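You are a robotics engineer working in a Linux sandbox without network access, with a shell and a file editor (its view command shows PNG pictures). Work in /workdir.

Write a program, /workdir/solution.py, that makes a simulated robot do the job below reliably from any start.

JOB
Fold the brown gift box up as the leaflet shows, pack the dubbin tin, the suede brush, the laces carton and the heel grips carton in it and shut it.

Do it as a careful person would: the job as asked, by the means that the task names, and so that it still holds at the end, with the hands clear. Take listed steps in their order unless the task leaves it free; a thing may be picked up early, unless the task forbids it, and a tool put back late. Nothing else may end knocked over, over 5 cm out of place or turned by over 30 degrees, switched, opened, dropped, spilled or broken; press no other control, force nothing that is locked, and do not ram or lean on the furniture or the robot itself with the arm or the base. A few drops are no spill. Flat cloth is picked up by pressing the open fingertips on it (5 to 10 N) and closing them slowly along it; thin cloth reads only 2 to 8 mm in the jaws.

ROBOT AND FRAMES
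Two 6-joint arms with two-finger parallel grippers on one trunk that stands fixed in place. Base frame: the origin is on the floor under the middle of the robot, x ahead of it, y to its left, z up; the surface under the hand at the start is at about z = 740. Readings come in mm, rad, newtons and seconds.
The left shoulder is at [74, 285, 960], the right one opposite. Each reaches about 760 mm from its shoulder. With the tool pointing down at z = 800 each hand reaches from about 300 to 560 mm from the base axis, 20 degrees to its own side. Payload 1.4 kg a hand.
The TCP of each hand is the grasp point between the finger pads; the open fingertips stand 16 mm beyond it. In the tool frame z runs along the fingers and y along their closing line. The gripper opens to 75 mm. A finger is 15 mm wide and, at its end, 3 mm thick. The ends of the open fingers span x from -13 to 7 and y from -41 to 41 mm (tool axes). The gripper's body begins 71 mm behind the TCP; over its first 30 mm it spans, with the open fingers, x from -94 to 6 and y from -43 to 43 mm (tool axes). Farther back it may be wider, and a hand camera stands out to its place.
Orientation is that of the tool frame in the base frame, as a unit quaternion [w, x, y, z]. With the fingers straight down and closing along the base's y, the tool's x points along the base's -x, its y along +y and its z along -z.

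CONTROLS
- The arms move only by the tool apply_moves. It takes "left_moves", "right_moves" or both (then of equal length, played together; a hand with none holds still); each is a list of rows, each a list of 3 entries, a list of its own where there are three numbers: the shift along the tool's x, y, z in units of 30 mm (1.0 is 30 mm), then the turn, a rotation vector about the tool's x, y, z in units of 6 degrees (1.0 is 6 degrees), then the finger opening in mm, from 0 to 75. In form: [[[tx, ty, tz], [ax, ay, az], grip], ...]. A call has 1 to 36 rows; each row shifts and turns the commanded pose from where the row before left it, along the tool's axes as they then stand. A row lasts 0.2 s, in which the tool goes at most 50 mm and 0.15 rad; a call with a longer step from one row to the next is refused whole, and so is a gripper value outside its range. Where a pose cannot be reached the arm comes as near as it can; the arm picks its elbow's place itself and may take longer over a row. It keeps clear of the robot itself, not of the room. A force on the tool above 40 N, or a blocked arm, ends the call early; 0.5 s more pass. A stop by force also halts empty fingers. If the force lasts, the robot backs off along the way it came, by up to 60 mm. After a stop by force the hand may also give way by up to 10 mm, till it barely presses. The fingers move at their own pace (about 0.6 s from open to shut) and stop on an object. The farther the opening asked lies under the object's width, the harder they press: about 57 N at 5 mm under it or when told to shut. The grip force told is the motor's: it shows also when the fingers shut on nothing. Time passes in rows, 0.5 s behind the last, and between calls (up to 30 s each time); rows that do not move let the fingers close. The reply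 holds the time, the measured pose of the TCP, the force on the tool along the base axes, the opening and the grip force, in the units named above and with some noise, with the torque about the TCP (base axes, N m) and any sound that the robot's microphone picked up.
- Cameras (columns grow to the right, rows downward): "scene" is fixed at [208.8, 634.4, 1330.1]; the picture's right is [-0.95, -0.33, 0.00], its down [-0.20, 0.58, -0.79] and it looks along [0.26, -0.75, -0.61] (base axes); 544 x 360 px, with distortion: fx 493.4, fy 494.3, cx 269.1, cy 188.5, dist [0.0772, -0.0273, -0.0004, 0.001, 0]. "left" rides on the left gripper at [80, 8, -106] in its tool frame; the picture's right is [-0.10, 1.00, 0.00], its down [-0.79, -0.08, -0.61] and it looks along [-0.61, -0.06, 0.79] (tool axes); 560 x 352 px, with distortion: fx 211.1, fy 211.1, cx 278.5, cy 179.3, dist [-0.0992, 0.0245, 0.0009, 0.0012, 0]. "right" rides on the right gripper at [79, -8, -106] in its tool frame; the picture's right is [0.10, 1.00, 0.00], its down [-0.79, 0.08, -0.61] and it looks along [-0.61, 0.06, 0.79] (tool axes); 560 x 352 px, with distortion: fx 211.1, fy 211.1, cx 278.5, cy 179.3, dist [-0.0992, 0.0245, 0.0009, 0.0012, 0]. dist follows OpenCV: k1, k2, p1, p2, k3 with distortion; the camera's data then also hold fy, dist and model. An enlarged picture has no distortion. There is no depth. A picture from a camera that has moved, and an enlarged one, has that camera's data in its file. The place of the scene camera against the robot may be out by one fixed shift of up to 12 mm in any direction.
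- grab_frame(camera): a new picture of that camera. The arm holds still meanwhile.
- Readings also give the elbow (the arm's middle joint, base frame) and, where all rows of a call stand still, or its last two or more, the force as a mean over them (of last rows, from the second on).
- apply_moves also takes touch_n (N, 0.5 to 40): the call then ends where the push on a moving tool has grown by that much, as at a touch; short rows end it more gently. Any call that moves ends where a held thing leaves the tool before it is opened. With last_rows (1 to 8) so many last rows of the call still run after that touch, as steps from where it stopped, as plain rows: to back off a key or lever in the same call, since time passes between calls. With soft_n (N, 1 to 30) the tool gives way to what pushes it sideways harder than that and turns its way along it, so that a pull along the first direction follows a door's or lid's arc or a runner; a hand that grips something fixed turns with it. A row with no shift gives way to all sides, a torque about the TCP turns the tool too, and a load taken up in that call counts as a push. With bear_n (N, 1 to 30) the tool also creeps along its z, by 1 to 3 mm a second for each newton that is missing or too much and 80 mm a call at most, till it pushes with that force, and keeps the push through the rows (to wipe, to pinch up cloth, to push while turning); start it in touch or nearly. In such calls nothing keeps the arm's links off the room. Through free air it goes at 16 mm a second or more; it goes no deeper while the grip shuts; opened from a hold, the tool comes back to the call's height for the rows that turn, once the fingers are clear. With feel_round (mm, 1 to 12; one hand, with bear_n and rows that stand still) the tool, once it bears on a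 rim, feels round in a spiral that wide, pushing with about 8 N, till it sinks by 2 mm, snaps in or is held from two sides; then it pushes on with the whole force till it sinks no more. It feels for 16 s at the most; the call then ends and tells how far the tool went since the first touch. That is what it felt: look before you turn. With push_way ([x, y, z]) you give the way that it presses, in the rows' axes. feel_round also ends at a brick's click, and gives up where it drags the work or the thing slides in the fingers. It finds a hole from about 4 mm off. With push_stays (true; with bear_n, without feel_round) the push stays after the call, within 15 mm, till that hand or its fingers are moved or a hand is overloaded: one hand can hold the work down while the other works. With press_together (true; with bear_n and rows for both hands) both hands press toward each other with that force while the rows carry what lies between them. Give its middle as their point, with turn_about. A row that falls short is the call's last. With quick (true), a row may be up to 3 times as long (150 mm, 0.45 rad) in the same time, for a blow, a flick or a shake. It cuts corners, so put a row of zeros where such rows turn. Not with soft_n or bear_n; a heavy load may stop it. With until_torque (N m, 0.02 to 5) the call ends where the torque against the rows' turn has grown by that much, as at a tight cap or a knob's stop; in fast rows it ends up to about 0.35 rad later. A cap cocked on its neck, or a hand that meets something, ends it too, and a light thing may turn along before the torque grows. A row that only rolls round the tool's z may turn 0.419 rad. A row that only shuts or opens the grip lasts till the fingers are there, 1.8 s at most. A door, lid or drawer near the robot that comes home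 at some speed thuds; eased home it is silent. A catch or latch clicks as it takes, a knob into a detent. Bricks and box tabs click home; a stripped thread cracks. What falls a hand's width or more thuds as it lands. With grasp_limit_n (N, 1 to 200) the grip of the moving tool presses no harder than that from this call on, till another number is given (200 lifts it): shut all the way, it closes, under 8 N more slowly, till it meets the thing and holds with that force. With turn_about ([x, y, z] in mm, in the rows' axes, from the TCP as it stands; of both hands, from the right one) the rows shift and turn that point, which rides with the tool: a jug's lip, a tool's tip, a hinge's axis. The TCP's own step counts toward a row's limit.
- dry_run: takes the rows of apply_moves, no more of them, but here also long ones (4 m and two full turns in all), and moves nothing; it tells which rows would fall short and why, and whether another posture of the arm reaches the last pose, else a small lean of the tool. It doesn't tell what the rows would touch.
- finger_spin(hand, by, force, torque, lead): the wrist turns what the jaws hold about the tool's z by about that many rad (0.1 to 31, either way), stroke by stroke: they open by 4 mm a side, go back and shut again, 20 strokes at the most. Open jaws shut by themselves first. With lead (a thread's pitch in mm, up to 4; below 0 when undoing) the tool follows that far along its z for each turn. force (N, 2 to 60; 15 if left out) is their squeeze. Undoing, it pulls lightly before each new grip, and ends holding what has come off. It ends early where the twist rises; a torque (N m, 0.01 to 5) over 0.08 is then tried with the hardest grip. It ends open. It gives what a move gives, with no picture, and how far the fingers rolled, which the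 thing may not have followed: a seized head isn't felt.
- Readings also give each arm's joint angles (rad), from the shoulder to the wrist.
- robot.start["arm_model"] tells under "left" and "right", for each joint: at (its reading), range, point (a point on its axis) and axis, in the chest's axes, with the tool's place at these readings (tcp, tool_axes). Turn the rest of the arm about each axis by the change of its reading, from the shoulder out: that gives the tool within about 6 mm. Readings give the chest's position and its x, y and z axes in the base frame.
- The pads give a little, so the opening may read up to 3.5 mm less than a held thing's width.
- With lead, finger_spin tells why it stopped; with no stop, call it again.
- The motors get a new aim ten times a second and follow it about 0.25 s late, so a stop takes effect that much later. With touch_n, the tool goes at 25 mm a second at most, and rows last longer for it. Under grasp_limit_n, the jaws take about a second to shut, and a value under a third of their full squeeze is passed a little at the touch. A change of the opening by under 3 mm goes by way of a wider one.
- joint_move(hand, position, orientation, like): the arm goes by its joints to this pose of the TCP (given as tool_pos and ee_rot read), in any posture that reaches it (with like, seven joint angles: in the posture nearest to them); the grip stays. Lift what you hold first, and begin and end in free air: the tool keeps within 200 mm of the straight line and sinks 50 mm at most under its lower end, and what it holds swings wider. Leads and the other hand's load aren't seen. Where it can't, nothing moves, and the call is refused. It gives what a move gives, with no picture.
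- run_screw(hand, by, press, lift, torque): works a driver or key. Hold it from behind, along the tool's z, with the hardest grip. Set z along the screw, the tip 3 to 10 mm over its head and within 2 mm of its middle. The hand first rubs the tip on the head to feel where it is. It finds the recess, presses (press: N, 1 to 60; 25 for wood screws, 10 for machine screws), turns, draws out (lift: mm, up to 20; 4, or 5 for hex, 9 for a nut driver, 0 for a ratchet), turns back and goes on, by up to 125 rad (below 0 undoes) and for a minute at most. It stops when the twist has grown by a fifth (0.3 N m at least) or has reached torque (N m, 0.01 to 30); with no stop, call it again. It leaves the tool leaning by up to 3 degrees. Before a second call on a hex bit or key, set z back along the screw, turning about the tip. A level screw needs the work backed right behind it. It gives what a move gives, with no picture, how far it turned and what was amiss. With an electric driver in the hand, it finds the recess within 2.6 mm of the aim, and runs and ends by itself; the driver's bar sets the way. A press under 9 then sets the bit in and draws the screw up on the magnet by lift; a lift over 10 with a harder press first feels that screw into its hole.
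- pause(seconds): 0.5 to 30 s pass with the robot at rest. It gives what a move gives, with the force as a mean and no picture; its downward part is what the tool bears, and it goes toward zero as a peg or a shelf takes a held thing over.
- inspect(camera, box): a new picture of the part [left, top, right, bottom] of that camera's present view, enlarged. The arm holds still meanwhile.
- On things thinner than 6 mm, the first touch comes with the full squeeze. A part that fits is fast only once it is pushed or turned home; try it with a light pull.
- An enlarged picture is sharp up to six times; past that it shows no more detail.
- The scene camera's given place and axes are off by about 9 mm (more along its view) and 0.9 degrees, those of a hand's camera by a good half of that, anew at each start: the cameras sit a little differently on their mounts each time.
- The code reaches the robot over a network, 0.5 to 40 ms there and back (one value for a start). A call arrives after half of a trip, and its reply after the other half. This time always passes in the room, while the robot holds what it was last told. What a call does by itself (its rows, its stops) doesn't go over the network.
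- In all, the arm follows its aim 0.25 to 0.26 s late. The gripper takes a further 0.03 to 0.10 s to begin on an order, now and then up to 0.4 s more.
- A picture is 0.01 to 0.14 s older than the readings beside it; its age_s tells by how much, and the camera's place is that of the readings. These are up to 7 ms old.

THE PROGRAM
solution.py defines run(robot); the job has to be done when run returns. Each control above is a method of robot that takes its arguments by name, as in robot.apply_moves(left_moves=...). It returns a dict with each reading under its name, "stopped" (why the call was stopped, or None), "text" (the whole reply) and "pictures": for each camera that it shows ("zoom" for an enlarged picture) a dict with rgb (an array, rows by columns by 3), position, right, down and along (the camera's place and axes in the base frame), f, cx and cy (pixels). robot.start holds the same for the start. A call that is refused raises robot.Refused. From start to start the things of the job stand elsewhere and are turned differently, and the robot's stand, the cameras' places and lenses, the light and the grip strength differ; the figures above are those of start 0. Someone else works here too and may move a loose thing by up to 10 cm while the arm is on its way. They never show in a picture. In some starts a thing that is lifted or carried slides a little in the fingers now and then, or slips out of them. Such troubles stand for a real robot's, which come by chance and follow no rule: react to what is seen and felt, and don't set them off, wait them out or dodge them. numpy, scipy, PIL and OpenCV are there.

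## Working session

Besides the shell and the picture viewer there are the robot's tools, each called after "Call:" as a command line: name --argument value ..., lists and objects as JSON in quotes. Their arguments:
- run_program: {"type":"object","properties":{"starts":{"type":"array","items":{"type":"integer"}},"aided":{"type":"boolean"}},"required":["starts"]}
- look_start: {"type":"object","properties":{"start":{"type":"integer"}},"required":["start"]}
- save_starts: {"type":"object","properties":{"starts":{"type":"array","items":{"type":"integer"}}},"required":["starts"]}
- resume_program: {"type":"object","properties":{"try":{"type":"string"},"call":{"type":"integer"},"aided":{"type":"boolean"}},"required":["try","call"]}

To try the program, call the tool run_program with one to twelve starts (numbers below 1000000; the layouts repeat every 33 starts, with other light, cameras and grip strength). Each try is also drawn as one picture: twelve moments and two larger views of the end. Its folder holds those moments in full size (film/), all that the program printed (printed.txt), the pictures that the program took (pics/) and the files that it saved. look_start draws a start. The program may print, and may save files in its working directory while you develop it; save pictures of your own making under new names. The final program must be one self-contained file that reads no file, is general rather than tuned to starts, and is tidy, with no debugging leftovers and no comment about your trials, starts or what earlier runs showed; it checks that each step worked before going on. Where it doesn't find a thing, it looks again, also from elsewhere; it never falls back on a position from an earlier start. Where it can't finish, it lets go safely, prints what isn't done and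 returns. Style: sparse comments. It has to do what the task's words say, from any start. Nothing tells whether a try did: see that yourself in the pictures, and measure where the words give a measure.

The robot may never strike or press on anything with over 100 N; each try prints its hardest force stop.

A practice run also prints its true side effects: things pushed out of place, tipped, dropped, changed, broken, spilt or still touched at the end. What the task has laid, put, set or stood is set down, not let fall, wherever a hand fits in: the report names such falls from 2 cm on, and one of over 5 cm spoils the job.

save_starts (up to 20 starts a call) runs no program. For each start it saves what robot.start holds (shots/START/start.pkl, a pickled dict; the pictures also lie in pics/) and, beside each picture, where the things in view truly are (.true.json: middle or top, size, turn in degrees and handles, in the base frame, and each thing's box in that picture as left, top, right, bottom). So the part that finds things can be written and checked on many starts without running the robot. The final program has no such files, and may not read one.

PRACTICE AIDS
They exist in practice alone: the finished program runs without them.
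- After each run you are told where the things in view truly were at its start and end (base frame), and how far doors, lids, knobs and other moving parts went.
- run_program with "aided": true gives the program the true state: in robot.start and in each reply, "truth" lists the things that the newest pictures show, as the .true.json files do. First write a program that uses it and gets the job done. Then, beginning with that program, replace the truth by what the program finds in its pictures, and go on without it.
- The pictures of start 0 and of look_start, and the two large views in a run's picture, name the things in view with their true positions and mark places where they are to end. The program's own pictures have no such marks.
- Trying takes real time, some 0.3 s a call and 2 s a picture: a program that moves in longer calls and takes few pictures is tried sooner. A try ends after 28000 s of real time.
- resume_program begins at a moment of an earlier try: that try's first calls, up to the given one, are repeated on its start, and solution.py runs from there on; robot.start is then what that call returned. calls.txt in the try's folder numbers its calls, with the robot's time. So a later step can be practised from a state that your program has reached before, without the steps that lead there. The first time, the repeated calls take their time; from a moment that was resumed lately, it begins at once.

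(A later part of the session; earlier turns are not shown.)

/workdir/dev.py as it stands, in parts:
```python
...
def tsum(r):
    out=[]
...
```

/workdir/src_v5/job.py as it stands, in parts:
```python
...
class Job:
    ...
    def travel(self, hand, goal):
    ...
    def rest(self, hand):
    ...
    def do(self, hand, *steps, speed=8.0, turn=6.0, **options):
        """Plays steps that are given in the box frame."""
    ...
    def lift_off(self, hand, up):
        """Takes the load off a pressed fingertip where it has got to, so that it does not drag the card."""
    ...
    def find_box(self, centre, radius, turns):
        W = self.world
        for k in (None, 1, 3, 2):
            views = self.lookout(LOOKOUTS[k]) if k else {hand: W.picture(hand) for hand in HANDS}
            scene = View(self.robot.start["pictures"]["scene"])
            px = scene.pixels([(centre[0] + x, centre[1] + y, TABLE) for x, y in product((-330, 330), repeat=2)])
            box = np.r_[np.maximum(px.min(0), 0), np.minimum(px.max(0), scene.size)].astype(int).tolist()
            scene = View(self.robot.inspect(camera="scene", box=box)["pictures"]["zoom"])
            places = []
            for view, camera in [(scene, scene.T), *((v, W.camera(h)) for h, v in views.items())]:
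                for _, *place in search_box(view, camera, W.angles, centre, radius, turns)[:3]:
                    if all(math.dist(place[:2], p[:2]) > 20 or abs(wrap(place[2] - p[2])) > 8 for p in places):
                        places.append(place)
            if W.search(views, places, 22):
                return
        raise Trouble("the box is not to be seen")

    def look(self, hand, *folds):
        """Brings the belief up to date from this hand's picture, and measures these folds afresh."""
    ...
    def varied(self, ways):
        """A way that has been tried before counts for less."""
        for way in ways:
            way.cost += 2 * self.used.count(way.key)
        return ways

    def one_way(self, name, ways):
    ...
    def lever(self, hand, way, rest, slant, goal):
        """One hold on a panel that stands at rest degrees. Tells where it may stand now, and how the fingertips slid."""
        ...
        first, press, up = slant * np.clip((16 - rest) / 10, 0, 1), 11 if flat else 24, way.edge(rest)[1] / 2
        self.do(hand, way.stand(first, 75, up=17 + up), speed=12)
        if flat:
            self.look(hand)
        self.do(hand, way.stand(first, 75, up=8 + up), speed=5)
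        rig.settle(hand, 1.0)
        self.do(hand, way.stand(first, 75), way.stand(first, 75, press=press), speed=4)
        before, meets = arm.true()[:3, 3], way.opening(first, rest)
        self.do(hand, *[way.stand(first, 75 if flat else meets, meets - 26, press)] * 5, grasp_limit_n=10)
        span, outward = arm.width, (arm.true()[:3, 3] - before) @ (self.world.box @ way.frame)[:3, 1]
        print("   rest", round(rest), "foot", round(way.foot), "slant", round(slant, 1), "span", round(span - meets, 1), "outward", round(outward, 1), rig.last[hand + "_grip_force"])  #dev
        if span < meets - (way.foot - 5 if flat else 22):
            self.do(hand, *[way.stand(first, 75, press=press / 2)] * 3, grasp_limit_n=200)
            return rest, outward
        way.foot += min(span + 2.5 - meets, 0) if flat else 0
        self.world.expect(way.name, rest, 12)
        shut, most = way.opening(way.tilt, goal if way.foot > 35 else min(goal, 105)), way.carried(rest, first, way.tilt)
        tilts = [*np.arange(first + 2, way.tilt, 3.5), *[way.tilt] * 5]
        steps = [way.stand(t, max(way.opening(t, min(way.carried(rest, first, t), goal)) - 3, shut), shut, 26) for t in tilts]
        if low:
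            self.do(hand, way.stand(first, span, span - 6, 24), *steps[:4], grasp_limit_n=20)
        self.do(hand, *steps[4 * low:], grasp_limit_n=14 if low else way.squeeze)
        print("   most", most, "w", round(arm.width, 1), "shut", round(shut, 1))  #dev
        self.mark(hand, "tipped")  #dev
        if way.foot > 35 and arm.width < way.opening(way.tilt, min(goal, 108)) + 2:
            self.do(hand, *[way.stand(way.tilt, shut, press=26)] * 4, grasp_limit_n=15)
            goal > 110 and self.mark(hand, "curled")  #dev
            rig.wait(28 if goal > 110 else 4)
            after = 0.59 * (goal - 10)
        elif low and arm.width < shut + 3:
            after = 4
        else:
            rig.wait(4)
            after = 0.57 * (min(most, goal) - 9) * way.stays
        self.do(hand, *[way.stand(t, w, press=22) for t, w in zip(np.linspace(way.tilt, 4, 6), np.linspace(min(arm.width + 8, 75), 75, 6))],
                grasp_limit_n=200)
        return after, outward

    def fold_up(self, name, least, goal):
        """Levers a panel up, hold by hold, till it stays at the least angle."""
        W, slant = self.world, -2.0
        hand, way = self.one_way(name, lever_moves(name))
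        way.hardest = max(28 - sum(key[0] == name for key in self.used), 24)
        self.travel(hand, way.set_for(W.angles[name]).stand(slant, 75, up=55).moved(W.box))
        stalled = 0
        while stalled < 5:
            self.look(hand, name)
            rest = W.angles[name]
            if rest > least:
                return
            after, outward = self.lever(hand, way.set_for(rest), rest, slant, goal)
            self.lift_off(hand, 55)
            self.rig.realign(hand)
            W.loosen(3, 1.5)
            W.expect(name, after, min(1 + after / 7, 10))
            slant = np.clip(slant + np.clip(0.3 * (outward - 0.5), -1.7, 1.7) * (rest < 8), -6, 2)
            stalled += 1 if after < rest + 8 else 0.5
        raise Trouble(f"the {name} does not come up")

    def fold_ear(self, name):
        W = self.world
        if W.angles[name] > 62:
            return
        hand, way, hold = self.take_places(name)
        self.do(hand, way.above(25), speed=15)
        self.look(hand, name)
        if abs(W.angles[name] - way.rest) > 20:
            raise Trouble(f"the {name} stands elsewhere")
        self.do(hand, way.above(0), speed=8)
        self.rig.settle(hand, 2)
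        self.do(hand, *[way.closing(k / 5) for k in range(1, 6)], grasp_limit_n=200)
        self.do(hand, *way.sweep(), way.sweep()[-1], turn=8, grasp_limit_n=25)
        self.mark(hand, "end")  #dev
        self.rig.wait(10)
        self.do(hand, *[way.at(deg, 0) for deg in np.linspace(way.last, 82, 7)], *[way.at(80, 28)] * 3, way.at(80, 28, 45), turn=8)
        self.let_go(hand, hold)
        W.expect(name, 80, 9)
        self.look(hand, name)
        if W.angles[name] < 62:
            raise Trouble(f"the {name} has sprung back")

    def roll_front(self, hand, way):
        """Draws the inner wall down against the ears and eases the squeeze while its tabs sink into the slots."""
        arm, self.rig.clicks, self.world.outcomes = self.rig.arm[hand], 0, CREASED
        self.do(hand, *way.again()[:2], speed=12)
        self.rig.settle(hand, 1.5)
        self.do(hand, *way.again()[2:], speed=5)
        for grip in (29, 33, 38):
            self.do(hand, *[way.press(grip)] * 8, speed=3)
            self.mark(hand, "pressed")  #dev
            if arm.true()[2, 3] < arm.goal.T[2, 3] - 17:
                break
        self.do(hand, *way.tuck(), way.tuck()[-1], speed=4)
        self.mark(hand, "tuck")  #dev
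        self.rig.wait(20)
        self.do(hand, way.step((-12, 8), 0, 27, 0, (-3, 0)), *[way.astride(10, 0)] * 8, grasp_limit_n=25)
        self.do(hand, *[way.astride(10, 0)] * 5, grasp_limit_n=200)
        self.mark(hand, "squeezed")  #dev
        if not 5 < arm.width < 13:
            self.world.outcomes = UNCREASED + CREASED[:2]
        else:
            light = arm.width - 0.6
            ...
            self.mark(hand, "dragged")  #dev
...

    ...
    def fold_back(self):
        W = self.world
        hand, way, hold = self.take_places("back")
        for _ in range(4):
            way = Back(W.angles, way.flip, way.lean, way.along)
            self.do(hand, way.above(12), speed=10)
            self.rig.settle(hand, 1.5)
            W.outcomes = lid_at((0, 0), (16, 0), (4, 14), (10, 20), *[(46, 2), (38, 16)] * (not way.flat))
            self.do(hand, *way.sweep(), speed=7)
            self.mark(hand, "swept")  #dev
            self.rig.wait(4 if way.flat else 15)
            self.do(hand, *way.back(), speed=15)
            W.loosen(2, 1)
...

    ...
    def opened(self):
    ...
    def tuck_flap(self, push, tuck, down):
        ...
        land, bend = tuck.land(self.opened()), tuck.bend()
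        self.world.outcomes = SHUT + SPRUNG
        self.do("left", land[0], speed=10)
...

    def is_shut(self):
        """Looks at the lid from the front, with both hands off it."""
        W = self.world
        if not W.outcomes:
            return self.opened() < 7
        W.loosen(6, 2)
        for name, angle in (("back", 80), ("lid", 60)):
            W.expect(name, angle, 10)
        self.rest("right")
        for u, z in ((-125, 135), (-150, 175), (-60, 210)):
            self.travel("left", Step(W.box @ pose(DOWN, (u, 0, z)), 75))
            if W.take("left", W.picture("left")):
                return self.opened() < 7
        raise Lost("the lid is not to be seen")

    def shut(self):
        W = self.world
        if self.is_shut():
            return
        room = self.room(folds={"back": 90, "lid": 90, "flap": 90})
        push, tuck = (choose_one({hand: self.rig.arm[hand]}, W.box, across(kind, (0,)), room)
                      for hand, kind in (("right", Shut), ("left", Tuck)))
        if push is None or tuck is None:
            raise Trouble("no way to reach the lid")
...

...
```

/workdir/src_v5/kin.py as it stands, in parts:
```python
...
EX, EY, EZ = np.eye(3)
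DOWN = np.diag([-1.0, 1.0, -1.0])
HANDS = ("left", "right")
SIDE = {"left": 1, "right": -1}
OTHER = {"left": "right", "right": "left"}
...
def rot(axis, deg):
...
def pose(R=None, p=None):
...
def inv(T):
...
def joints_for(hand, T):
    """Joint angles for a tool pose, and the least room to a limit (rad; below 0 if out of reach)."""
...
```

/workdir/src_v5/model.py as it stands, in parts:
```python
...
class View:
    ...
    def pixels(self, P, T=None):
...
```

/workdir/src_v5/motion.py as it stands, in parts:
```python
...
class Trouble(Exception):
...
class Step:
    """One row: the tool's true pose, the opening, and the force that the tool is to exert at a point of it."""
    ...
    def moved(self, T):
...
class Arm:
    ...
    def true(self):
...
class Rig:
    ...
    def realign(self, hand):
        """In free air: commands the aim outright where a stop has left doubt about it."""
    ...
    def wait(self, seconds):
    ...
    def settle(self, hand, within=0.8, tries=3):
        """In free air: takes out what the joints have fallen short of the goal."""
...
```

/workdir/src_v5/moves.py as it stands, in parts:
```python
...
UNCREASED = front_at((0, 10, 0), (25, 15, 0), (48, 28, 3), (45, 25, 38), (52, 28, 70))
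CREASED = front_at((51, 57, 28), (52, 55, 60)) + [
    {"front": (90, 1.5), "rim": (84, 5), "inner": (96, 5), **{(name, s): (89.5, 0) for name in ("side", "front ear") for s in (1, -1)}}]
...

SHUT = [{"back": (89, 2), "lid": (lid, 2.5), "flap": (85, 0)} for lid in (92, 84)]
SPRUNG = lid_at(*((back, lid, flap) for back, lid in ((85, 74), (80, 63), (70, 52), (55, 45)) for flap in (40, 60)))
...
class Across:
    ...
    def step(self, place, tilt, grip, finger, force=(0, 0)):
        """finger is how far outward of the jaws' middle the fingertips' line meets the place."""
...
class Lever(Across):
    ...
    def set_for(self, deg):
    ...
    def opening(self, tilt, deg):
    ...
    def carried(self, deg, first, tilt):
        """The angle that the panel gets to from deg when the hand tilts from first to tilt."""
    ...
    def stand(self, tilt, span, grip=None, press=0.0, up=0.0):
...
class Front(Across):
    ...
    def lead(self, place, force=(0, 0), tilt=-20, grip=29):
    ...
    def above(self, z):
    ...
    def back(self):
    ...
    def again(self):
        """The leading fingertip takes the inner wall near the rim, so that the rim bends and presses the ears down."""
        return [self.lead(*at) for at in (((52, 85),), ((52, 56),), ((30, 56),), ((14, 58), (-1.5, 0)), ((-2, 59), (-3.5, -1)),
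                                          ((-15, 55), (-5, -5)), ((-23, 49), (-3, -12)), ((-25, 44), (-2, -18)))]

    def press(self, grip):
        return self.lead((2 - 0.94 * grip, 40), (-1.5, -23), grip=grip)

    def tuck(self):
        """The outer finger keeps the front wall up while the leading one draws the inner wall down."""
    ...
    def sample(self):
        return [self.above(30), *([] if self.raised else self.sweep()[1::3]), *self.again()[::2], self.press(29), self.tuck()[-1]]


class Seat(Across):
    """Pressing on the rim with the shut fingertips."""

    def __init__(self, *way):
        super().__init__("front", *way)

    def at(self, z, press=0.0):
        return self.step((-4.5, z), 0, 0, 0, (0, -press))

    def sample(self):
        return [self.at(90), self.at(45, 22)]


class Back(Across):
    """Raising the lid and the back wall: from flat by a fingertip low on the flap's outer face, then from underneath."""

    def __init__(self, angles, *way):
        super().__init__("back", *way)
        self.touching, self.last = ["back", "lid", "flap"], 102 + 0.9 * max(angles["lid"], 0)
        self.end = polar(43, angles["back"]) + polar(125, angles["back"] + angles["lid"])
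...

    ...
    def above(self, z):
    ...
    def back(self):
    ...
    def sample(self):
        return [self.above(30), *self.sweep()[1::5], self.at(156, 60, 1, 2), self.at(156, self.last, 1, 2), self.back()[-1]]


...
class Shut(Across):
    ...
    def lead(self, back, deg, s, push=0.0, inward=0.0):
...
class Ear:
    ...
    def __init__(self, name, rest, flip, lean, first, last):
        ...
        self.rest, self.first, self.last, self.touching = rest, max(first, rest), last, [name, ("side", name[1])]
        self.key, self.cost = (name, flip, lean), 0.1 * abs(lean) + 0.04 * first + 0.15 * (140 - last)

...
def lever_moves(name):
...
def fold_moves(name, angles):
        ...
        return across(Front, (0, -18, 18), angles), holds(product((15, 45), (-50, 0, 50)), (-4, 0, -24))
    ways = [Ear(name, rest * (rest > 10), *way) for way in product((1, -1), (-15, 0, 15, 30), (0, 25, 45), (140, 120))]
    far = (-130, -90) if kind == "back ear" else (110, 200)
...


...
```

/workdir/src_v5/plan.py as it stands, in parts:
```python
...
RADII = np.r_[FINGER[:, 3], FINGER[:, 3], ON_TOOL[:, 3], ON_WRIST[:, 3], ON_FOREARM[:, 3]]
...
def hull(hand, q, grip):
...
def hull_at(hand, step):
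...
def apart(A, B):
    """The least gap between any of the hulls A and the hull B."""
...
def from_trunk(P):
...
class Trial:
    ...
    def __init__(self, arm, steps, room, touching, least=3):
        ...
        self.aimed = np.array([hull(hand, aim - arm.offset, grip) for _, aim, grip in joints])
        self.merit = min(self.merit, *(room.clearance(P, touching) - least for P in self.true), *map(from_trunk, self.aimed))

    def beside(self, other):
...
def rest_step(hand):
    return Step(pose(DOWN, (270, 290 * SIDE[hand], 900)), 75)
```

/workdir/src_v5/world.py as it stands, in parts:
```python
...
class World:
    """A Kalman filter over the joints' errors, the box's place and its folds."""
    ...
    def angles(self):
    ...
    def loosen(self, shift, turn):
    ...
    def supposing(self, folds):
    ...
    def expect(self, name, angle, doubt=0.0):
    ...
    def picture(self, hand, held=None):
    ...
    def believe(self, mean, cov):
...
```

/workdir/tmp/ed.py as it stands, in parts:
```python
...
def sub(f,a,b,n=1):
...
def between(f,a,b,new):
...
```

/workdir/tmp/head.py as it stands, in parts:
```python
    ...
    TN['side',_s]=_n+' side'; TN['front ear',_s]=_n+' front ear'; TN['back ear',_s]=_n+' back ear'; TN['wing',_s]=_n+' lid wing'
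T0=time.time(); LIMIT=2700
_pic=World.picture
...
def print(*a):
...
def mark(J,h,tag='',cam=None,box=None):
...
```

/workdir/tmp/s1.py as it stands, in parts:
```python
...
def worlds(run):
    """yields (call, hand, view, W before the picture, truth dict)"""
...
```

```bash
cd /workdir && ./py pm.py 081_start89 3 1 666 673 648 667 && cp tmp/m.png tmp/m1.png && awk '/CKPT pack-dubbin/{p=1} p' runs/077_start81/dev.txt | grep -vE "cpu|^  File|^    |Traceback|lies" | sed -E 's/ +/ /g; s/(Ls|Rs|Lfe|Rfe|Lbe|Rbe|fw|wt|iw)=[-0-9]+ ?//g; s/box\[[^]]*\]y[0-9]+t[0-9]+//; s/ at \[[^]]*\]//' | cut -c1-130 | tail -12; ls runs/081_start89/film runs/081_start89/pics | head -20
```

```text
/workdir/runs/081_start89 4
692 look right ok q=0.40 n=62 d[-4, 9]+2 !wt~90 !iw~89  flap=60 lid=7 bw=46
699 claw err [ 3.5 2.8 -3.4] F [ 5.7 -7. 8.9] w 63.1 0.5  bw=91 lid=55 flap=60
702 look left ok q=0.42 n=105 d[-5, 7]+2 !iw~89 !Lbe~82 !Rbe~86  bw=91 lid=66 flap=59 Lw=92 Rw=95 
 measure flap 59 -> 60 8.2 5.4
708 landed err [ 4.2 0.6 -5.8] F [-0.4 0. 3.8] w 0.0 8.5  flap=59 bw=90 lid=70 
710 bent err [ 4.6 -0.9 -0.3] F [-12.1 -0.7 8.1] w 0.0 8.7  flap=59 bw=85 lid=77 
712 lowered err [ 5.6 -1. 3.7] F [-10.5 0.9 7.2] w 0.0 8.3  flap=42 bw=86 lid=88 
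714 off err [ 3.7 -2. -1.8] F [ 0.5 -0.6 -3.6] w 0.0 8.9  bw=91 lid=85 flap=33 Rw=93
717 look left ok q=0.35 n=101 d[-5, 12]+2 !wt~89 !iw~89 !bw~88 !lid~93 !flap~85 !Lbe~82  flap=39 lid=66 bw=82 Rw=93 
 measure lid 93 -> 93.0 2.5 3.4
CKPT shut-lid call 718
END  Rw=93 lid=51 
runs/081_start89/film:
00_0s.png
01_55s.png
02_109s.png
03_155s.png
04_272s.png
05_404s.png
06_632s.png
07_892s.png
08_1066s.png
09_1163s.png
10_1276s.png
11_1312s.png

runs/081_start89/pics:
000_left.json
000_left.png
000_right.json
000_right.png
000_scene.json
```

View /workdir/tmp/m1.png

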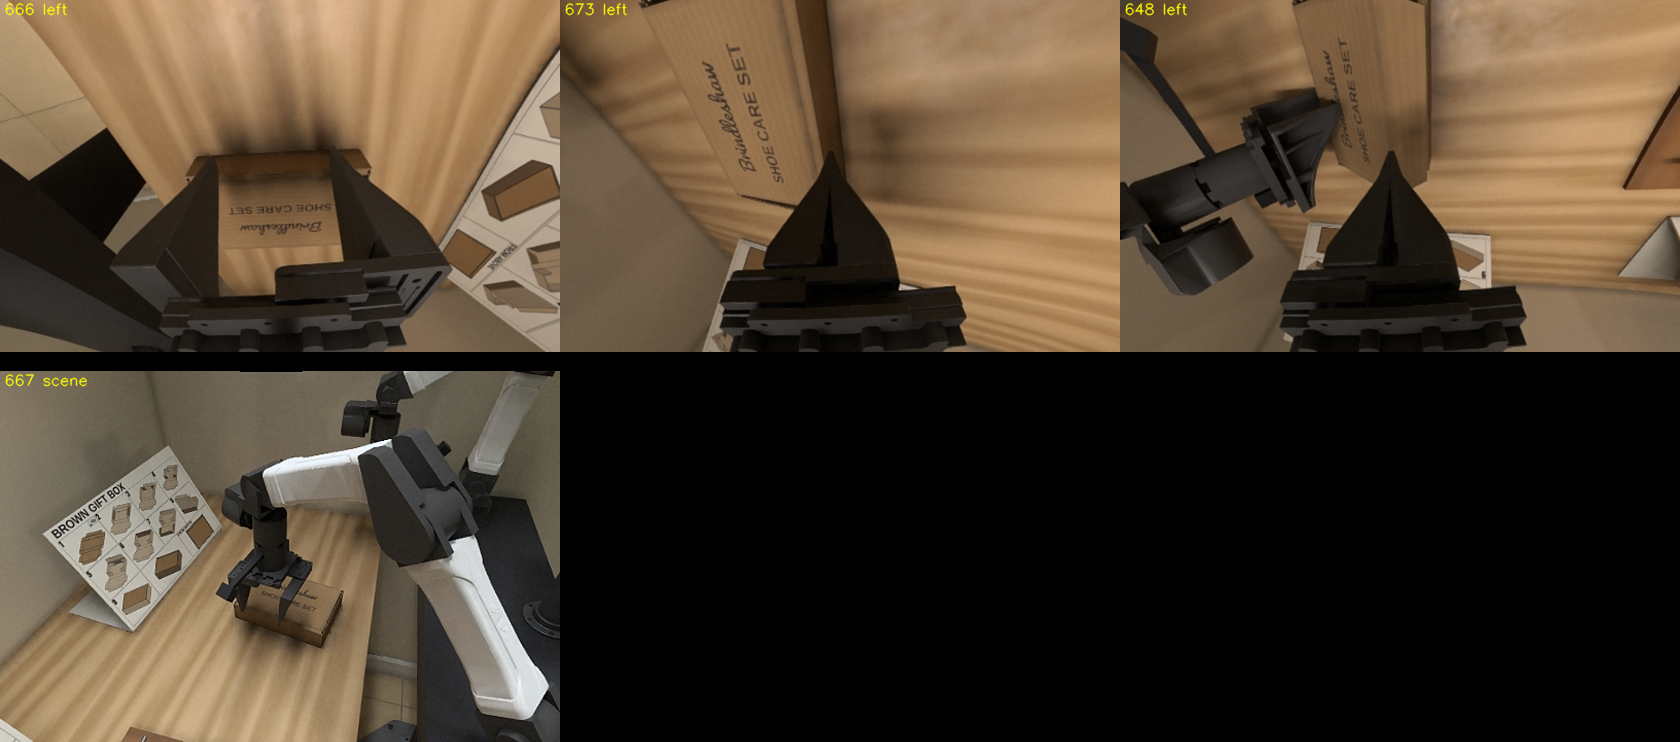

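```bash
cd /workdir && grep -h "cpu" runs/081_start86/dev.txt | tr -s ' ' | tr '\n' ';'; grep -hE "^\[ ?[0-9.]+ +-[0-9.]+\] \[" runs/081_start*/dev.txt runs/077_start*/dev.txt | tr -s ' ' | tr '\n' ';' | cut -c1-900; grep -c -E "grab_frame|inspect" runs/081_start86/calls.txt; sed -n '/^class View/,/^def /p' src/model.py src/kin.py | head -70; cat tmp/ed.py; cat lib.py | head
```

```text
 cpu 21 real 86; cpu 27 real 531; cpu 35 real 759; cpu 36 real 862; cpu 37 real 956; cpu 39 real 1045; cpu 40 real 1125; cpu 44 real 1391; cpu 46 real 1729; cpu 48 real 1941; cpu 49 real 2054; cpu 51 real 2201; cpu 53 real 2287; cpu 54 real 2360; cpu 55 real 2427; cpu 56 real 2489; cpu 58 real 2665;[ 298.5 -483.8] [680.6 272.2] [420.6 -31.8 -98. ];[ 275.4 -481.2] [666.2 272.2] [406.2 -29.2 -98. ];[ 282.6 -431.2] [702.4 322.2] [435. 10. -98.];[ 310. -430.5] [692.4 324.8] [432.4 10. -98. ];[ 310. -484.1] [726.1 274.8] [435. -32.1 -98. ];[ 286.5 -436.2] [722.6 312.2] [435. 10. -98.];[ 226.2 -436.2] [630. 319.8] [400. 10. -98.];[ 310. -431.2] [744.1 322.2] [435. 10. -98.];[ 289.4 -436.2] [653.2 317.2] [400. 10. -98.];[ 287.1 -546.3] [695.7 223.1] [435. -60. -98.];[ 310. -531.2] [722.3 222.2] [435. -60. -98.];[ 247.3 -433.8] [649.3 319.8] [400. 10. -98.];[ 310. -423.8] [715.2 329.8] [435. 10. -98.];[ 310. -473.8] [675.4 277.2] [415.4 -21.8 -98. ];[ 310. -431.2] [740.3 317.2] [435. 10. -98.];[ 310. -433.8] [668.2 319.8] [408.2 10. -98. ];[ 310. -436.2] [683.1 318.8] [423.1 10. -98. ];[ 193.6 -433.8] [641.2 319.8] [400. 10. -98.];[ 266.5 -431.2] [692.9 322.2] [432.9 10. -98. ];[ 303.5 -43
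158
class View:
    def __init__(self, pic):
        self.rgb = pic["rgb"]
        u, _, vt = np.linalg.svd(np.array([pic["right"], pic["down"], pic["along"]], float).T)
        self.T = pose(u @ vt, pic["position"])
        self.f = vec(pic["f"], pic.get("fy", pic["f"]))
        self.c = vec(pic["cx"], pic["cy"])
        self.dist = np.array(pic.get("dist", np.zeros(5)), float)
        self.size = vec(self.rgb.shape[1], self.rgb.shape[0])
        self.mask = self._tones = None

    def tones(self):
        """Log brightness, two log colour ratios, and the mask."""
        if self._tones is None:
            r, g, b = np.log(self.rgb.astype(np.float32) + 6).transpose(2, 0, 1)
            mask = np.zeros_like(r) if self.mask is None else self.mask.astype(np.float32)
            self._tones = np.dstack([0.4 * r + 0.45 * g + 0.15 * b, r - g, g - b, mask])
        return self._tones

    def pixels(self, P, T=None):
        T = self.T if T is None else T
        d = (np.asarray(P, float) - T[:3, 3]) @ T[:3, :3]
        z = np.maximum(d[..., 2], 1e-3)
        x, y = d[..., 0] / z, d[..., 1] / z
        k1, k2, p1, p2, _ = self.dist
        r2 = np.minimum(x * x + y * y, 4.0)
        k = 1 + k1 * r2 + k2 * r2 * r2
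        return np.stack([x * k + 2 * p1 * x * y + p2 * (r2 + 2 * x * x),
                         y * k + p1 * (r2 + 2 * y * y) + 2 * p2 * x * y], -1) * self.f + self.c

    def rays(self, px):
        d = (np.asarray(px, float) - self.c) / self.f
        x, y = d[..., 0], d[..., 1]
        k1, k2, p1, p2, _ = self.dist
        for _ in range(12 if k1 else 0):
            r2 = x * x + y * y
            k = 1 + k1 * r2 + k2 * r2 * r2
            x, y = ((d[..., 0] - 2 * p1 * x * y - p2 * (r2 + 2 * x * x)) / k,
                    (d[..., 1] - p1 * (r2 + 2 * y * y) - 2 * p2 * x * y) / k)
        return np.stack([x, y, np.ones_like(x)], -1) @ self.T[:3, :3].T

    def on_level(self, px, z):
        d = self.rays(px)
        return self.T[:3, 3] + d * ((z - self.T[2, 3]) / d[..., 2])[..., None]

    def inside(self, px, margin=0):
        return ((px > margin) & (px < self.size - 1 - margin)).all(-1)
import math
import re
from contextlib import suppress
from itertools import islice, product

import cv2
import numpy as np
from scipy import fft, ndimage
from scipy.optimize import least_squares
from scipy.spatial.distance import cdist
from scipy.spatial.transform import Rotation

# ---------------------------------------------------------------- geometry

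EX, EY, EZ = np.eye(3)
DOWN = np.diag([-1.0, 1.0, -1.0])
HANDS = ("left", "right")
SIDE = {"left": 1, "right": -1}
OTHER = {"left": "right", "right": "left"}


def vec(*a):
import sys
def sub(f,a,b,n=1):
    p=f'/workdir/src/{f}.py'; s=open(p).read()
    assert s.count(a)>=1,(f,'missing',a[:60]); assert n==0 or s.count(a)==n,(f,s.count(a),a[:60])
    open(p,'w').write(s.replace(a,b))
def between(f,a,b,new):
    p=f'/workdir/src/{f}.py'; s=open(p).read(); assert s.count(a)==1,(f,s.count(a),a); i=s.index(a); j=s.index(b,i+1) if b else len(s)
    open(p,'w').write(s[:i]+new+s[j:])
import sys,pickle,time,glob,os,json; sys.path.insert(0,'/workdir')
for _f in open('/workdir/order.txt').read().split(): exec(compile(open(f'/workdir/src/{_f}.py').read(),_f,'exec'))
from dev import *
from PIL import Image
def rdpose(r,h):
    w,x,y,z=r[h+'_ee_rot']; return pose(Rotation.from_quat([x,y,z,w]).as_matrix(),r[h+'_tool_pos'])
def draw(v,cam,angles,im=None,col=(0,255,255),sc=1):
    im=cv2.resize(v.rgb,None,fx=sc,fy=sc,interpolation=cv2.INTER_CUBIC) if im is None else im
    s=Sight(v,cam,angles,1)
    for p,f,c in zip(s.px,s.face,s.crease):
```

```bash
cd /workdir && cat > tmp/c3.py <<'E'
from lib import *
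H=[]
for run,calls in (('081_start84',range(205,300)),('081_start88',range(220,270)),('081_start94',range(228,242)),('081_start86',range(210,240))):
    L=pickle.load(open(f'runs/{run}/log.pkl','rb'))
    for n in calls:
        ex=L[n][3]
        if ex and ex['left'][1][1,3]<-100: H.append(hull('left',joints_for('left',ex['left'][1])[0],40))
H=np.array(H); out=[]
for x,y,z,yaw in product((220,245,270),(-290,-325,-345),(900,960,1010),(-60,-30,0,30,60)):
    T=pose(rot(EZ,yaw)@DOWN,(x,y,z)); q,room=joints_for('right',T)
    if room<0.15: continue
    P=hull('right',q,75); out.append((round(apart(H,P)),x,y,z,yaw,round(room,2),round(from_trunk(P)),round((P[:,1]-RADII).min())))
for o in sorted(out)[::-1][:14]: print(o)
print([o for o in out if o[1:5]==(270,-290,900,0)])
E
./py tmp/c3.py; grep -n "rest_step" src/*.py
```

```text
src/job.py:74:            aside = self.route(OTHER[hand], rest_step(OTHER[hand]))
src/job.py:84:        if gap(self.rig.arm[hand].goal.T, rest_step(hand).T)[0] > 30:
src/job.py:85:            self.travel(hand, rest_step(hand))
src/plan.py:124:def rest_step(hand):Traceback (most recent call last):
  File "/workdir/tmp/c3.py", line 6, in <module>
    ex=L[n][3]
       ~^^^
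IndexError: list index out of range
```

```bash
cd /workdir && sed -i 's/range(220,270)/range(220,268)/; s/range(205,300)/range(205,299)/; s/ex=L\[n\]\[3\]/ex=L[n][3] if n<len(L) else None/' tmp/c3.py && ./py tmp/c3.py
```

```text
(26, 220, -345, 900, 0, np.float64(0.52), 42, -406)
(22, 245, -345, 900, 0, np.float64(0.54), 67, -406)
(19, 220, -345, 900, -30, np.float64(0.52), 19, -433)
(15, 270, -345, 960, 0, np.float64(0.3), 95, -406)
(15, 270, -345, 900, -30, np.float64(0.54), 69, -433)
(13, 270, -345, 900, 0, np.float64(0.54), 92, -406)
(12, 245, -345, 900, -30, np.float64(0.54), 44, -433)
(10, 270, -345, 960, -30, np.float64(0.3), 71, -433)
(10, 245, -345, 960, 0, np.float64(0.29), 70, -406)
(10, 220, -345, 960, 0, np.float64(0.27), 45, -406)
(9, 220, -345, 900, 30, np.float64(0.51), 19, -411)
(8, 220, -325, 900, 0, np.float64(0.52), 42, -386)
(6, 220, -345, 960, -30, np.float64(0.27), 21, -433)
(3, 245, -325, 900, 0, np.float64(0.54), 67, -386)
[(-28, 270, -290, 900, 0, np.float64(0.54), 92, -352)]
```

```bash
cd /workdir/tmp && cat > p90.py <<'E'
from ed import *
sub('plan','(270, 290 * SIDE[hand], 900)), 75)','(245, 345 * SIDE[hand], 900)), 75)\n\n\nRESTING = {hand: hull_at(hand, rest_step(hand)) for hand in HANDS}')
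sub('plan','''*map(from_trunk, self.aimed))
''','''*map(from_trunk, self.aimed),
                         apart(self.true, RESTING[OTHER[hand]]) - 20)
''')
# ears
sub('moves','self.key, self.cost = (name, flip, lean), 0.1 * abs(lean) + 0.04 * first + 0.15 * (140 - last)',
 'self.key, self.cost = (name, flip, lean), 0.15 * abs(lean - 18 * (flip > 0)) + 0.04 * first + 0.15 * (140 - last)')
sub('moves','(0, 25, 45), (140, 120))]','(0, 25, 45), (140, 120) if rest < 60 else (140,))]')
sub('job','''        W = self.world
        if W.angles[name] > 62:
            return
        hand, way, hold''','''        """A back ear that sticks out jams the back wall."""
        W = self.world
        least = 62 if name[0] == "front ear" else min(82.5 - sum(key[0] == name for key in self.used), 80.5)
        if W.angles[name] > least:
            return
        hand, way, hold''')
sub('job','''        if W.angles[name] < 62:
            raise''','''        if W.angles[name] < least:
            raise''')
# back
sub('moves','102 + 0.9 * max(angles["lid"], 0)','102 + np.clip(0.9 * angles["lid"], 0, 9)')
sub('moves','self.at(156, self.last, 1, 2), self.back()[-1]]','self.at(156, self.last + 5 * self.flat, 1, 2), self.back()[-1]]')
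# seat
between('moves','class Seat(Across):','class Back(','''class Seat(Across):
    """Pressing on the rim with the shut fingertips, their breadth across it."""

    def __init__(self, *way):
        super().__init__("front", *way)
        self.frame = self.frame @ pose(rot(EZ, 90), -6.2 * EY)

    def at(self, z, press=0.0):
        return self.step((0, z), 0, 0, 0, (0, -press))

    def sample(self):
        return [self.at(90), self.at(45, 22)]


''')
# front
sub('moves','''    def press(self, grip):''','''    def off(self):
        return [self.lead(*at) for at in (((-24, 46), (-1, -6)), ((-18, 58),), ((0, 65),), ((30, 64),), ((52, 64),))]

    def press(self, grip):''')
between('job','        self.do(hand, *way.again()[:2], speed=12)','        self.do(hand, *way.tuck()','''        for _ in range(4):
            if self.press_rim(hand, way):
                break
            self.rig.wait(12)
            self.do(hand, *way.off(), speed=8)
        else:
            self.world.outcomes = UNCREASED + CREASED[:2]
            return self.do(hand, way.above(25))
''')
sub('job','''    def roll_front(self''','''    def press_rim(self, hand, way):
        """Bends the rim over the ears; tells whether they have given way. Where they jam, they do less so the next time."""
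        arm = self.rig.arm[hand]
        self.do(hand, way.again()[0], speed=12)
        self.rig.settle(hand, 1.5)
        self.do(hand, *way.again()[1:], speed=5)
        for grip in (29, 33, 38):
            self.do(hand, *[way.press(grip)] * 8, speed=3)
            self.mark(hand, "pressed")  #dev
            if arm.true()[2, 3] < arm.goal.T[2, 3] - 17:
                return True
        return False

    def roll_front(self''')
sub('moves','(((52, 85),), ((52, 56),), ((30, 56),),','(((52, 56),), ((30, 56),),')
sub('moves','*self.again()[::2], self.press(29)','*self.again()[1::2], self.press(29)')
# lever
sub('job','''        self.do(hand, *[way.stand(first, 75 if flat else meets, meets - 26, press)] * 5, grasp_limit_n=10)''',
 '''        self.do(hand, *[way.stand(first, 75 if flat else meets, meets - (26 if flat else 31), press)] * 5, grasp_limit_n=10)''')
sub('job','''        if span < meets - (way.foot - 5 if flat else 22):
            self.do(hand, *[way.stand(first, 75, press=press / 2)] * 3, grasp_limit_n=200)
            return rest, outward''','''        if span < meets - (way.foot - 5 if flat else 28):
            self.do(hand, *[way.stand(first, 75, press=press / 2)] * 3, grasp_limit_n=200)
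            return rest if rest > 30 else 4, outward''')
sub('job','''        if low:
            self.do(hand, way.stand(first, span, span - 6, 24), *steps[:4], grasp_limit_n=20)
        self.do(hand, *steps[4 * low:], grasp_limit_n=14 if low else way.squeeze)
''','''        if low:
            self.do(hand, way.stand(first, span, span - 6, 24), *steps[:4], grasp_limit_n=20)
            if arm.width < shut + 3:
                self.do(hand, *[way.stand(4, 75, press=20)] * 4, grasp_limit_n=200)
                return 4, outward
        self.do(hand, *steps[4 * low:], grasp_limit_n=14 if low else way.squeeze)
''')
sub('job','''        elif low and arm.width < shut + 3:
            after = 4
''','''        elif low and arm.width < shut + 2:
            after = 14
''')
sub('job','''        tilts = [*np.arange(first + 2, way.tilt, 3.5), *[way.tilt] * 5]
        steps = [way.stand(t, max(way.opening(t, min(way.carried(rest, first, t), goal)) - 3, shut), shut, 26) for t in tilts]
''','''        tilts, least = [*np.arange(first + 2, way.tilt, 3.5), *[way.tilt] * 5], shut
        shut -= 0.9 * max(way.foot - 24, 0) * (rest < 30)  # the standing fingertip may slide toward the crease
        steps = [way.stand(t, max(way.opening(t, min(way.carried(rest, first, t), goal)) - 3, least), shut, 26) for t in tilts]
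''')
sub('job','''        if way.foot > 35 and arm.width''','''        if way.foot > 35 and rest >= 30 and arm.width''')
between('job','    def fold_up(self','    def fold_ear(','''    def strokes(self, name, least, goal):
        """Levers a panel up in one way, hold by hold; tells whether it stays at the least angle before progress ends."""
        W, slant, stalled = self.world, -2.0, 0
        hand, way = self.one_way(name, lever_moves(name))
        way.hardest = max(28 - sum(key[0] == name for key in self.used), 24)
        self.travel(hand, way.set_for(W.angles[name]).stand(slant, 75, up=55).moved(W.box))
        self.look(hand, name)
        while (rest := W.angles[name]) < least and stalled < 3:
            after, outward = self.lever(hand, way.set_for(rest), rest, slant, goal)
            self.lift_off(hand, 55)
            self.rig.realign(hand)
            W.loosen(3, 1.5)
            W.expect(name, after, min(1 + after / 5, 10))
            self.look(hand, name)
            slant = np.clip(slant + np.clip(0.3 * (outward - 0.5), -1.7, 1.7) * (rest < 8), -6, 2)
            stalled += 1 if W.angles[name] < rest + 5 else 0.3
        return rest >= least

    def fold_up(self, name, least, goal):
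        if not any(self.strokes(name, least, goal) for _ in range(3)):
            raise Trouble(f"the {name} does not come up")

''')
sub('job','way.cost += 2 * self.used.count(way.key)','way.cost += 3.5 * self.used.count(way.key)')
E
python3 p90.py; cd ..; grep -n "way.foot > 35\|self.foot = " src/*.py; sed -n '/def search_wall/,$p' src/search.py | head -40; cat tmp/f1.py | head -60
```

```text
src/job.py:336:        shut, most = way.opening(way.tilt, goal if way.foot > 35 else min(goal, 105)), way.carried(rest, first, way.tilt)
src/job.py:348:        if way.foot > 35 and rest >= 30 and arm.width < way.opening(way.tilt, min(goal, 108)) + 2:
src/moves.py:83:        self.foot = min(42, 67 - polar(self.length, deg, CARD / 2)[0])
def search_wall(view, camera):
    """The y at which the wood of the bench ends on the right, in a list if it is plain to see."""
    plane = Plane(view, camera, TABLE, (430, -490), 130, 2.5)
    warm = np.ma.median(np.ma.array(plane.tones[..., 1] + plane.tones[..., 2], mask=~plane.seen), 0).filled(np.nan)
    steps = np.nan_to_num(np.convolve(warm, [1] * 6 + [0] + [-1] * 6, "same") / 6)[12:-12]
    y = plane.origin[1] + plane.cell * (12 + steps.argmax())
    print("   wall step", round(y), round(float(steps.max()), 2))  #dev
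    return [y] if steps.max() > 0.08 else []


# An item's top against the table round it, with the spread: log brightness, log red/green, log green/blue.
TINTS = {
    "laces carton": ((-0.25, 0.38, -0.14), (0.45, 0.17, 0.1)),
    "heel grips carton": ((-0.35, -0.48, -0.11), (0.4, 0.14, 0.08)),
    "suede brush": ((-0.03, 0.05, 0.12), (0.24, 0.05, 0.09)),
    "dubbin tin": ((-0.5, 0.24, 0.03), (0.42, 0.2, 0.22)),
}


def likeness(item, tint):
    mean, spread = TINTS[item.name]
    return 1 / (1 + ((((tint - mean) / spread) ** 2).sum(-1) / 6) ** 2)


def item_map(item, T, plane):
    """For each cell of the plane, how well it shows the item there, as seen when it lies at T."""
    half, eye = item.size / 2, plane.camera[:3, 3]
    if item.round:
        out = np.array([(math.cos(a), math.sin(a), 0) for a in np.arange(56) * math.pi / 28])
        rim = out * half[0]
    else:
        rim, out = np.array([(s * half[k] * e + t * (EX + EY - e), s * e) for k, e in enumerate((EX, EY)) for s in (1, -1)
                             for t in np.linspace(-1, 1, int(half[1 - k] / 1.5)) * (half[1 - k] - 3)]).transpose(1, 0, 2)
    rim, out = move_pts(T, rim), out @ T[:3, :3].T

    def seen(P, z):
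        return eye + (P + z * EZ - eye) * (plane.z - eye[2]) / (T[2, 3] + z - eye[2]) - T[:3, 3]

    rim -= out * (item.bristles or item.round)
    top, foot = seen(rim, item.size[2] - 2.5 * item.bristles), seen(rim, 0)
from fake import *
import io,contextlib,traceback
from multiprocessing import Pool
def one(s):
    J=fake_job(s); W=J.world; out=io.StringIO(); t=time.time(); stage='survey'; mer=[]
    with contextlib.redirect_stdout(out):
      try:
        J.survey()
        for sd in(1,-1):
            stage='side'; h,w=J.one_way(('side',sd),lever_moves(('side',sd))); J.travel(h,w.set_for(0).stand(-2,75,up=55).moved(W.box)); W.expect(('side',sd),86)
        stage='shift'; J.shift_box(J.work)
        if 'short' not in sys.argv:
          for n in(('front ear',1),('front ear',-1),('back ear',-1),('back ear',1)): stage=n; J.fold_ear(n)
          stage='pry'; h,w=J.one_way('rim',lever_moves('rim')); J.travel(h,w.set_for(0).stand(-2,75,up=55).moved(W.box)); W.expect('rim',14); stage='front'; J.fold_front(); W.believe(*W.supposing(CREASED[1])); J.fold_front(); W.believe(*W.supposing(CREASED[2])); J.seat(0); W.outcomes=[]
          for n,a in((('wing',1),88),(('wing',-1),88),('flap',54)):
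            stage=n; h,w=J.one_way(n,lever_moves(n)); J.travel(h,w.set_for(0).stand(-2,75,up=55).moved(W.box)); W.expect(n,a)
          stage='back'; J.fold_back()
        else:
          for k,v in FOLDED.items(): W.expect(k,v)
        for n in ITEMS: stage=n; J.pack(n)
        stage='shut'; J.shut(); stage='ok'
      except Trouble as e: stage=f'{stage}: {e}'
    txt=out.getvalue(); open(f'tmp/fake/{s}.txt','w').write(txt)
    return f"{s} {stage} t={time.time()-t:.0f} sides {[l.split()[3] for l in txt.split(chr(10)) if l.startswith('way (') and 'side' in l]} picks {txt.count('carry')} shifts {txt.count('shift')} work {J.work} bounds {J.low} {J.high}"
if __name__=='__main__':
    os.makedirs('tmp/fake',exist_ok=True)
    for l in Pool(2).imap(one,[int(a) for a in sys.argv[1:] if a.isdigit()] or range(33)): print(l,flush=True)
```

```bash
cd /workdir/tmp && cat > p91.py <<'E'
from ed import *
sub('job','''shut -= 0.9 * max(way.foot - 24, 0) * (rest < 30)  #''','''shut -= 0.9 * (way.foot - 24) * (way.foot <= 35 and goal > 110)  #''')
sub('job','if way.foot > 35 and rest >= 30 and arm.width','if way.foot > 35 and arm.width')
sub('search','''# An item's top against''','''def print_match(views, z):
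    """How alike two (view, camera in the box frame) show the print on the lid if that lies level at z."""
    u, v = np.mgrid[-45:52, -85:86]
    inks = []
    for view, camera in views:
        px = view.pixels(np.stack([u, v, np.full(u.shape, z)], -1), camera).astype(np.float32)
        tones = cv2.remap(view.tones(), px, None, cv2.INTER_LINEAR, borderValue=(0, 0, 0, 1))
        light = ndimage.gaussian_filter(tones[..., 0], 0.8)
        ink = np.clip(ndimage.grey_closing(light, 7) - light - 0.04, 0, 0.3)
        inks.append((ink - ndimage.gaussian_filter(ink, 4)) * (ndimage.maximum_filter(tones[..., 3], 9) < 0.05))
    return float(cv2.matchTemplate(inks[0], inks[1][7:-7, 7:-7], cv2.TM_CCOEFF_NORMED).max())


# An item's top against''')
E
python3 p91.py; cd ..; cat > tmp/l1.py <<'E'
sys_argv=None
import sys; sys.path.insert(0,'/workdir/tmp'); sys.path.insert(0,'/workdir')
from s1 import *
V={}
for run,lo,hi in (('081_start89',630,730),):
    for i,h,v,W,A,T in worlds('runs/'+run):
        if lo<=i<=hi:
            V[i]=(v,inv(W.box)@W.camera(h)); print(i,h,V[i][1][:3,3],A.get('lid'))
ks=sorted(V)
for a,b in [(666,673),(673,704),(666,704),(632,648),(632,673),(648,673)]+[(673,k) for k in ks if 674<k<700]:
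    if a in V and b in V: print(a,b,[round(print_match([V[a],V[b]],z),2) for z in (14,24,34,44,54,64,74)])
E
./py tmp/l1.py
```

```text
632 left [-147.7  -72.6  174.9] None
639 right [332.6 -68.  178.6] 11.5
648 left [-90.8 -73.1 281.2] 58.4
666 left [-198.4   12.   230.2] 95.8
673 left [-147.   -70.   172.7] 95.8
679 left [-144.4  -71.4  200.2] 95.8
680 right [ 339.8 -198.5  258.1] 95.8
684 left [-128.1 -196.2  307.5] 95.8
685 right [ 316.5 -140.   310.6] 95.8
689 left [ -57.  -187.9  295.3] 95.8
690 right [ 233.4 -157.1  312. ] 95.8
694 left [-168.1  -81.8  268.3] 95.8
695 right [305.5  -3.8 270.4] 95.8
704 left [-152.7  -75.7  172.3] 95.8
710 left [-157.   -76.   200.6] 95.8
711 right [ 340.9 -197.6  260.1] 95.8
715 left [-128.4 -195.4  309.7] 95.8
716 right [ 315.4 -140.5  309. ] 95.8
720 left [ -57.3 -191.2  294.5] 95.8
721 right [ 231.9 -156.2  310.8] 95.8
725 left [-171.5  -84.1  268.1] 95.8
726 right [305.2  -5.8 273.4] 95.8
666 673 [0.14, 0.18, 0.26, 0.38, 0.45, 0.14, 0.18]
673 704 [0.67, 0.66, 0.71, 0.72, 0.7, 0.68, 0.75]
666 704 [0.15, 0.48, 0.5, 0.57, 0.17, 0.15, 0.18]
632 648 [0.08, 0.09, 0.03, 0.03, 0.01, 0.01, 0.02]
632 673 [0.08, 0.09, 0.06, 0.07, 0.07, 0.06, 0.06]
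648 673 [0.03, 0.09, 0.13, 0.13, 0.11, 0.04, 0.02]
673 679 [0.79, 0.87, 0.91, 0.89, 0.81, 0.51, 0.32]
673 680 [0.01, 0.08, 0.04, 0.04, 0.08, 0.17, 0.01]
673 684 [0.05, 0.06, 0.37, 0.51, 0.48, 0.03, 0.03]
673 685 [0.04, 0.1, 0.05, 0.21, 0.14, 0.24, 0.12]
673 689 [0.08, 0.06, 0.27, 0.67, 0.12, 0.31, 0.34]
673 690 [0.06, 0.08, 0.07, 0.25, 0.1, 0.32, 0.13]
673 694 [0.08, 0.04, 0.37, 0.77, 0.77, 0.34, 0.16]
673 695 [0.01, 0.12, 0.05, 0.46, 0.06, 0.03, 0.05]
```

```bash
cd /workdir/tmp && cat > p92.py <<'E'
from ed import *
between('job','    def is_shut(self):','    def shut(self):','''    def is_shut(self):
        """Looks at the lid from several places, with both hands off it: its print lines up only at its true height."""
        W, views = self.world, []
        if not W.outcomes:
            return self.opened() < 7
        W.loosen(6, 2)
        for name, angle in (("back", 80), ("lid", 60)):
            W.expect(name, angle, 10)
        self.rest("right")
        for v, z in ((25, 85), (-65, 85), (-35, 165)):
            self.travel("left", Step(W.box @ pose(rot(EZ, 90) @ DOWN, (-130, v, z)), 0))
            view = W.picture("left"), inv(W.box) @ W.camera("left")
            for other in views:
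                low, level, high = (print_match((other, view), z) for z in (20, 44, 68))
                print("   print", round(low, 2), round(level, 2), round(high, 2), tsum(W.reply))  #dev
                if level > max(0.35, low, high):
                    W.believe(*W.supposing(SHUT))
                    W.outcomes = []
                    return True
            views.append(view)
        return False

''')
sub('moves','SHUT = [{"back": (89, 2), "lid": (lid, 2.5), "flap": (85, 0)} for lid in (92, 84)]','SHUT = {"back": (88, 0), "lid": (94, 0), "flap": (85, 0)}')
sub('job','self.world.outcomes = SHUT + SPRUNG','self.world.outcomes = SPRUNG')
E
python3 p92.py; cd ..; sed -i 's/LIMIT=2700/LIMIT=3100/' tmp/head.py; cat fake.py | head -70; timeout 280 ./py tmp/f1.py 22 28 2>&1 | tail -5; grep -E "^way|^shift|^shut" tmp/fake/22.txt | cut -c1-120
```

```text
"""Kinematic stand-in: runs the job's planning without the simulator."""
from lib import *
WALLS=json.load(open('/workdir/tmp/walls.json'))
class FakeRobot:
    def __init__(s,start): s.start=start; s.n=0
class FakeRig(Rig):
    hold=None
    def play(s,left=None,right=None,**o):
        for h,p in(('left',left),('right',right)):
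            if not p: continue
            a=s.arm[h]
            if min(a.room(x.T) for x in p)<-0.005: raise Trouble(f'the {h} hand cannot reach')
            a.goal=p[-1]; a.q=joints_for(h,p[-1].T)[0]; a.q_goal=a.q.copy(); a.width=max(p[-1].grip,s.hold or 0) ; s.rows+=len(p); s.log.append((h,p))
        s.calls+=1; return s.last
    def grip(s,h,w,limit):
        a=s.arm[h]; a.goal=Step(a.goal.T,w,a.goal.force,a.goal.at); a.width=max(w,s.hold or 0); s.calls+=1
    def settle(s,*a,**k): pass
    def wait(s,*a): pass
def fake_job(layout,place=None,angles={},noise=0):
    st=pickle.load(open(f'/workdir/shots/{layout}/start.pkl','rb')); T=shot_truth(layout); b=T['brown gift box']
    J=Job(FakeRobot(st)); J.rig=FakeRig(J.robot); J.rig.rows=J.rig.calls=0; J.rig.log=[]
    J.world=World(J.rig,place if place is not None else (*b['centre'][:2],wrap(b['yaw']+90)))
    for k,v in angles.items(): J.world.expect(k,v)
    J.true_items={n:Item(n,lying((*T[n]['centre'][:2],T[n]['yaw']))) for n in ITEMS}
    J.true_wall=WALLS[layout]
    return J
World.picture=lambda *a,**k:None
Job.inside=Job.look=Job.mark=Job.find_box=lambda *a,**k:None
Job.find=World.take=lambda *a,**k:True
def _fi(J,names,*a):
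    for p in LOOKOUTS: J.lookout(p)
    J.items=J.true_items; J.walls=[J.true_wall]
Job.find_items=_fi
_pick=Job.pick
def _pk(J,name,*a):
    J.rig.hold=J.items[name].size[1]-1.5
    try: return _pick(J,name,*a)
    finally: J.rig.hold=None
Job.pick=_pk
FOLDED={n:88 for n in FOLDS}; FOLDED.update(back=47,lid=1,flap=54)
def _resolve(W,*a,**k):
    o=W.outcomes; W.outcomes=[]
    if not o or 'back' not in o[0]: return True
    pick=o[0] if o[0] is SHUT[0] else o[4] if len(o)==6 else o[1]
    W.believe(*W.supposing(pick)); return True
World.take=_resolve
Job.look=lambda J,*a,**k:_resolve(J.world)
22 ('back ear', -1): the ('back ear', -1) has sprung back t=3 sides ['8.3', '10.0'] picks 1 shifts 1 work [435.  10. -98.] bounds [ 272.6 -438.8] [698.3 318. ]
28 ('back ear', -1): the ('back ear', -1) has sprung back t=5 sides ['10.0', '10.0'] picks 2 shifts 1 work [400.  10. -98.] bounds [ 233.1 -438. ] [630. 318.]
way ('side', 1) 8.3 left 1 10 [-35.  101.5   1.5]
way ('side', -1) 10.0 right -1 0 [   0.  -101.5    1.5]
shift left [ -30.  -101.5    1.5] -1 20 [435.  10. -98.]
way ('front ear', 1) left 7.4 {'flip': 1, 'lean': 30, 'first': 0, 'last': 140} [110. -60.   3.] [-0.4  0.4 -0.8]
way ('front ear', -1) left 9.5 {'flip': -1, 'lean': 0, 'first': 0, 'last': 140} [110. -60.   3.] [-0.4  0.4 -0.8]
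way ('back ear', -1) right 8.2 {'flip': -1, 'lean': 0, 'first': 45, 'last': 140} [-130.  -60.    3.] [ 0.3  0.  -1. ]
```

```bash
cd /workdir && sed -i 's/W.expect(name, 80, 9)/W.expect(name, 82, 9)/' src/job.py && sed -i 's/pick=o\[0\] if o\[0\] is SHUT\[0\] else o\[4\]/pick=o[4]/' fake.py && cat >> fake.py <<'E'
import lib
def print_match(v,z): return 0.8*(z==44)
lib.print_match=print_match; lib.tsum=lambda r:''; World.reply=None; World.camera=lambda W,h:np.eye(4)
def _pr(J,h,way):
    J.do(h,*way.again(),way.press(29),*way.off(),*way.again(),way.press(38)); return True
Job.press_rim=_pr
E
timeout 400 ./py tmp/f1.py 22 28 18 31 2>&1 | tail -5; grep -E "^way|^shift|^shut" tmp/fake/22.txt | cut -c1-120 | tail -14
```

```text
22 ok t=8 sides ['8.3', '10.0'] picks 5 shifts 1 work [435.  10. -98.] bounds [ 272.6 -438.8] [698.3 318. ]
28 ok t=9 sides ['10.0', '10.0'] picks 6 shifts 1 work [400.  10. -98.] bounds [ 233.1 -438. ] [630. 318.]
18 ok t=12 sides ['8.3', '9.3'] picks 7 shifts 1 work [422.7 -36.  -98. ] bounds [ 304.1 -488. ] [682.7 268. ]
31 ok t=9 sides ['5.8', '10.0'] picks 5 shifts 2 work [435. -60. -98.] bounds [ 286.6 -546.5] [698.1 223.8]
shift left [ -30.  -101.5    1.5] -1 20 [435.  10. -98.]
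way ('front ear', 1) left 7.4 {'flip': 1, 'lean': 30, 'first': 0, 'last': 140} [110. -60.   3.] [-0.4  0.4 -0.8]
way ('front ear', -1) left 9.5 {'flip': -1, 'lean': 0, 'first': 0, 'last': 140} [110. -60.   3.] [-0.4  0.4 -0.8]
way ('back ear', -1) right 8.2 {'flip': -1, 'lean': 0, 'first': 45, 'last': 140} [-130.  -60.    3.] [ 0.3  0.  -1. ]
way ('back ear', 1) right 9.6 {'flip': 1, 'lean': 15, 'first': 0, 'last': 140} [-130.  -60.    3.] [ 0.3  0.  -1. ]
way rim 11.0 left 1 0 [-110.5  -18.     1.5]
way front left 8.8 {'flip': 1, 'lean': 0} [45.  0.  3.] [-0.6  0.  -0.8]
way front left 7.8 {'flip': 1, 'lean': 10} [45.  0.  3.] [-0.6  0.  -0.8]
way rim 10.0 left -1 0 [-61.3   0.    1.5]
way ('wing', 1) 6.7 right -1 -10 [184.   97.    1.5]
way ('wing', -1) 9.9 right 1 0 [168.  -97.    1.5]
way flap 10.0 right -1 0 [235.5   0.    1.5]
way back right 2.8 {'flip': -1, 'lean': 0, 'last': np.float64(102.0)} [ 3. 40.  3.] [ 0.5  0.  -0.8]
shut [(10.0, -1, 0), (10.0, -1, 0)]
```

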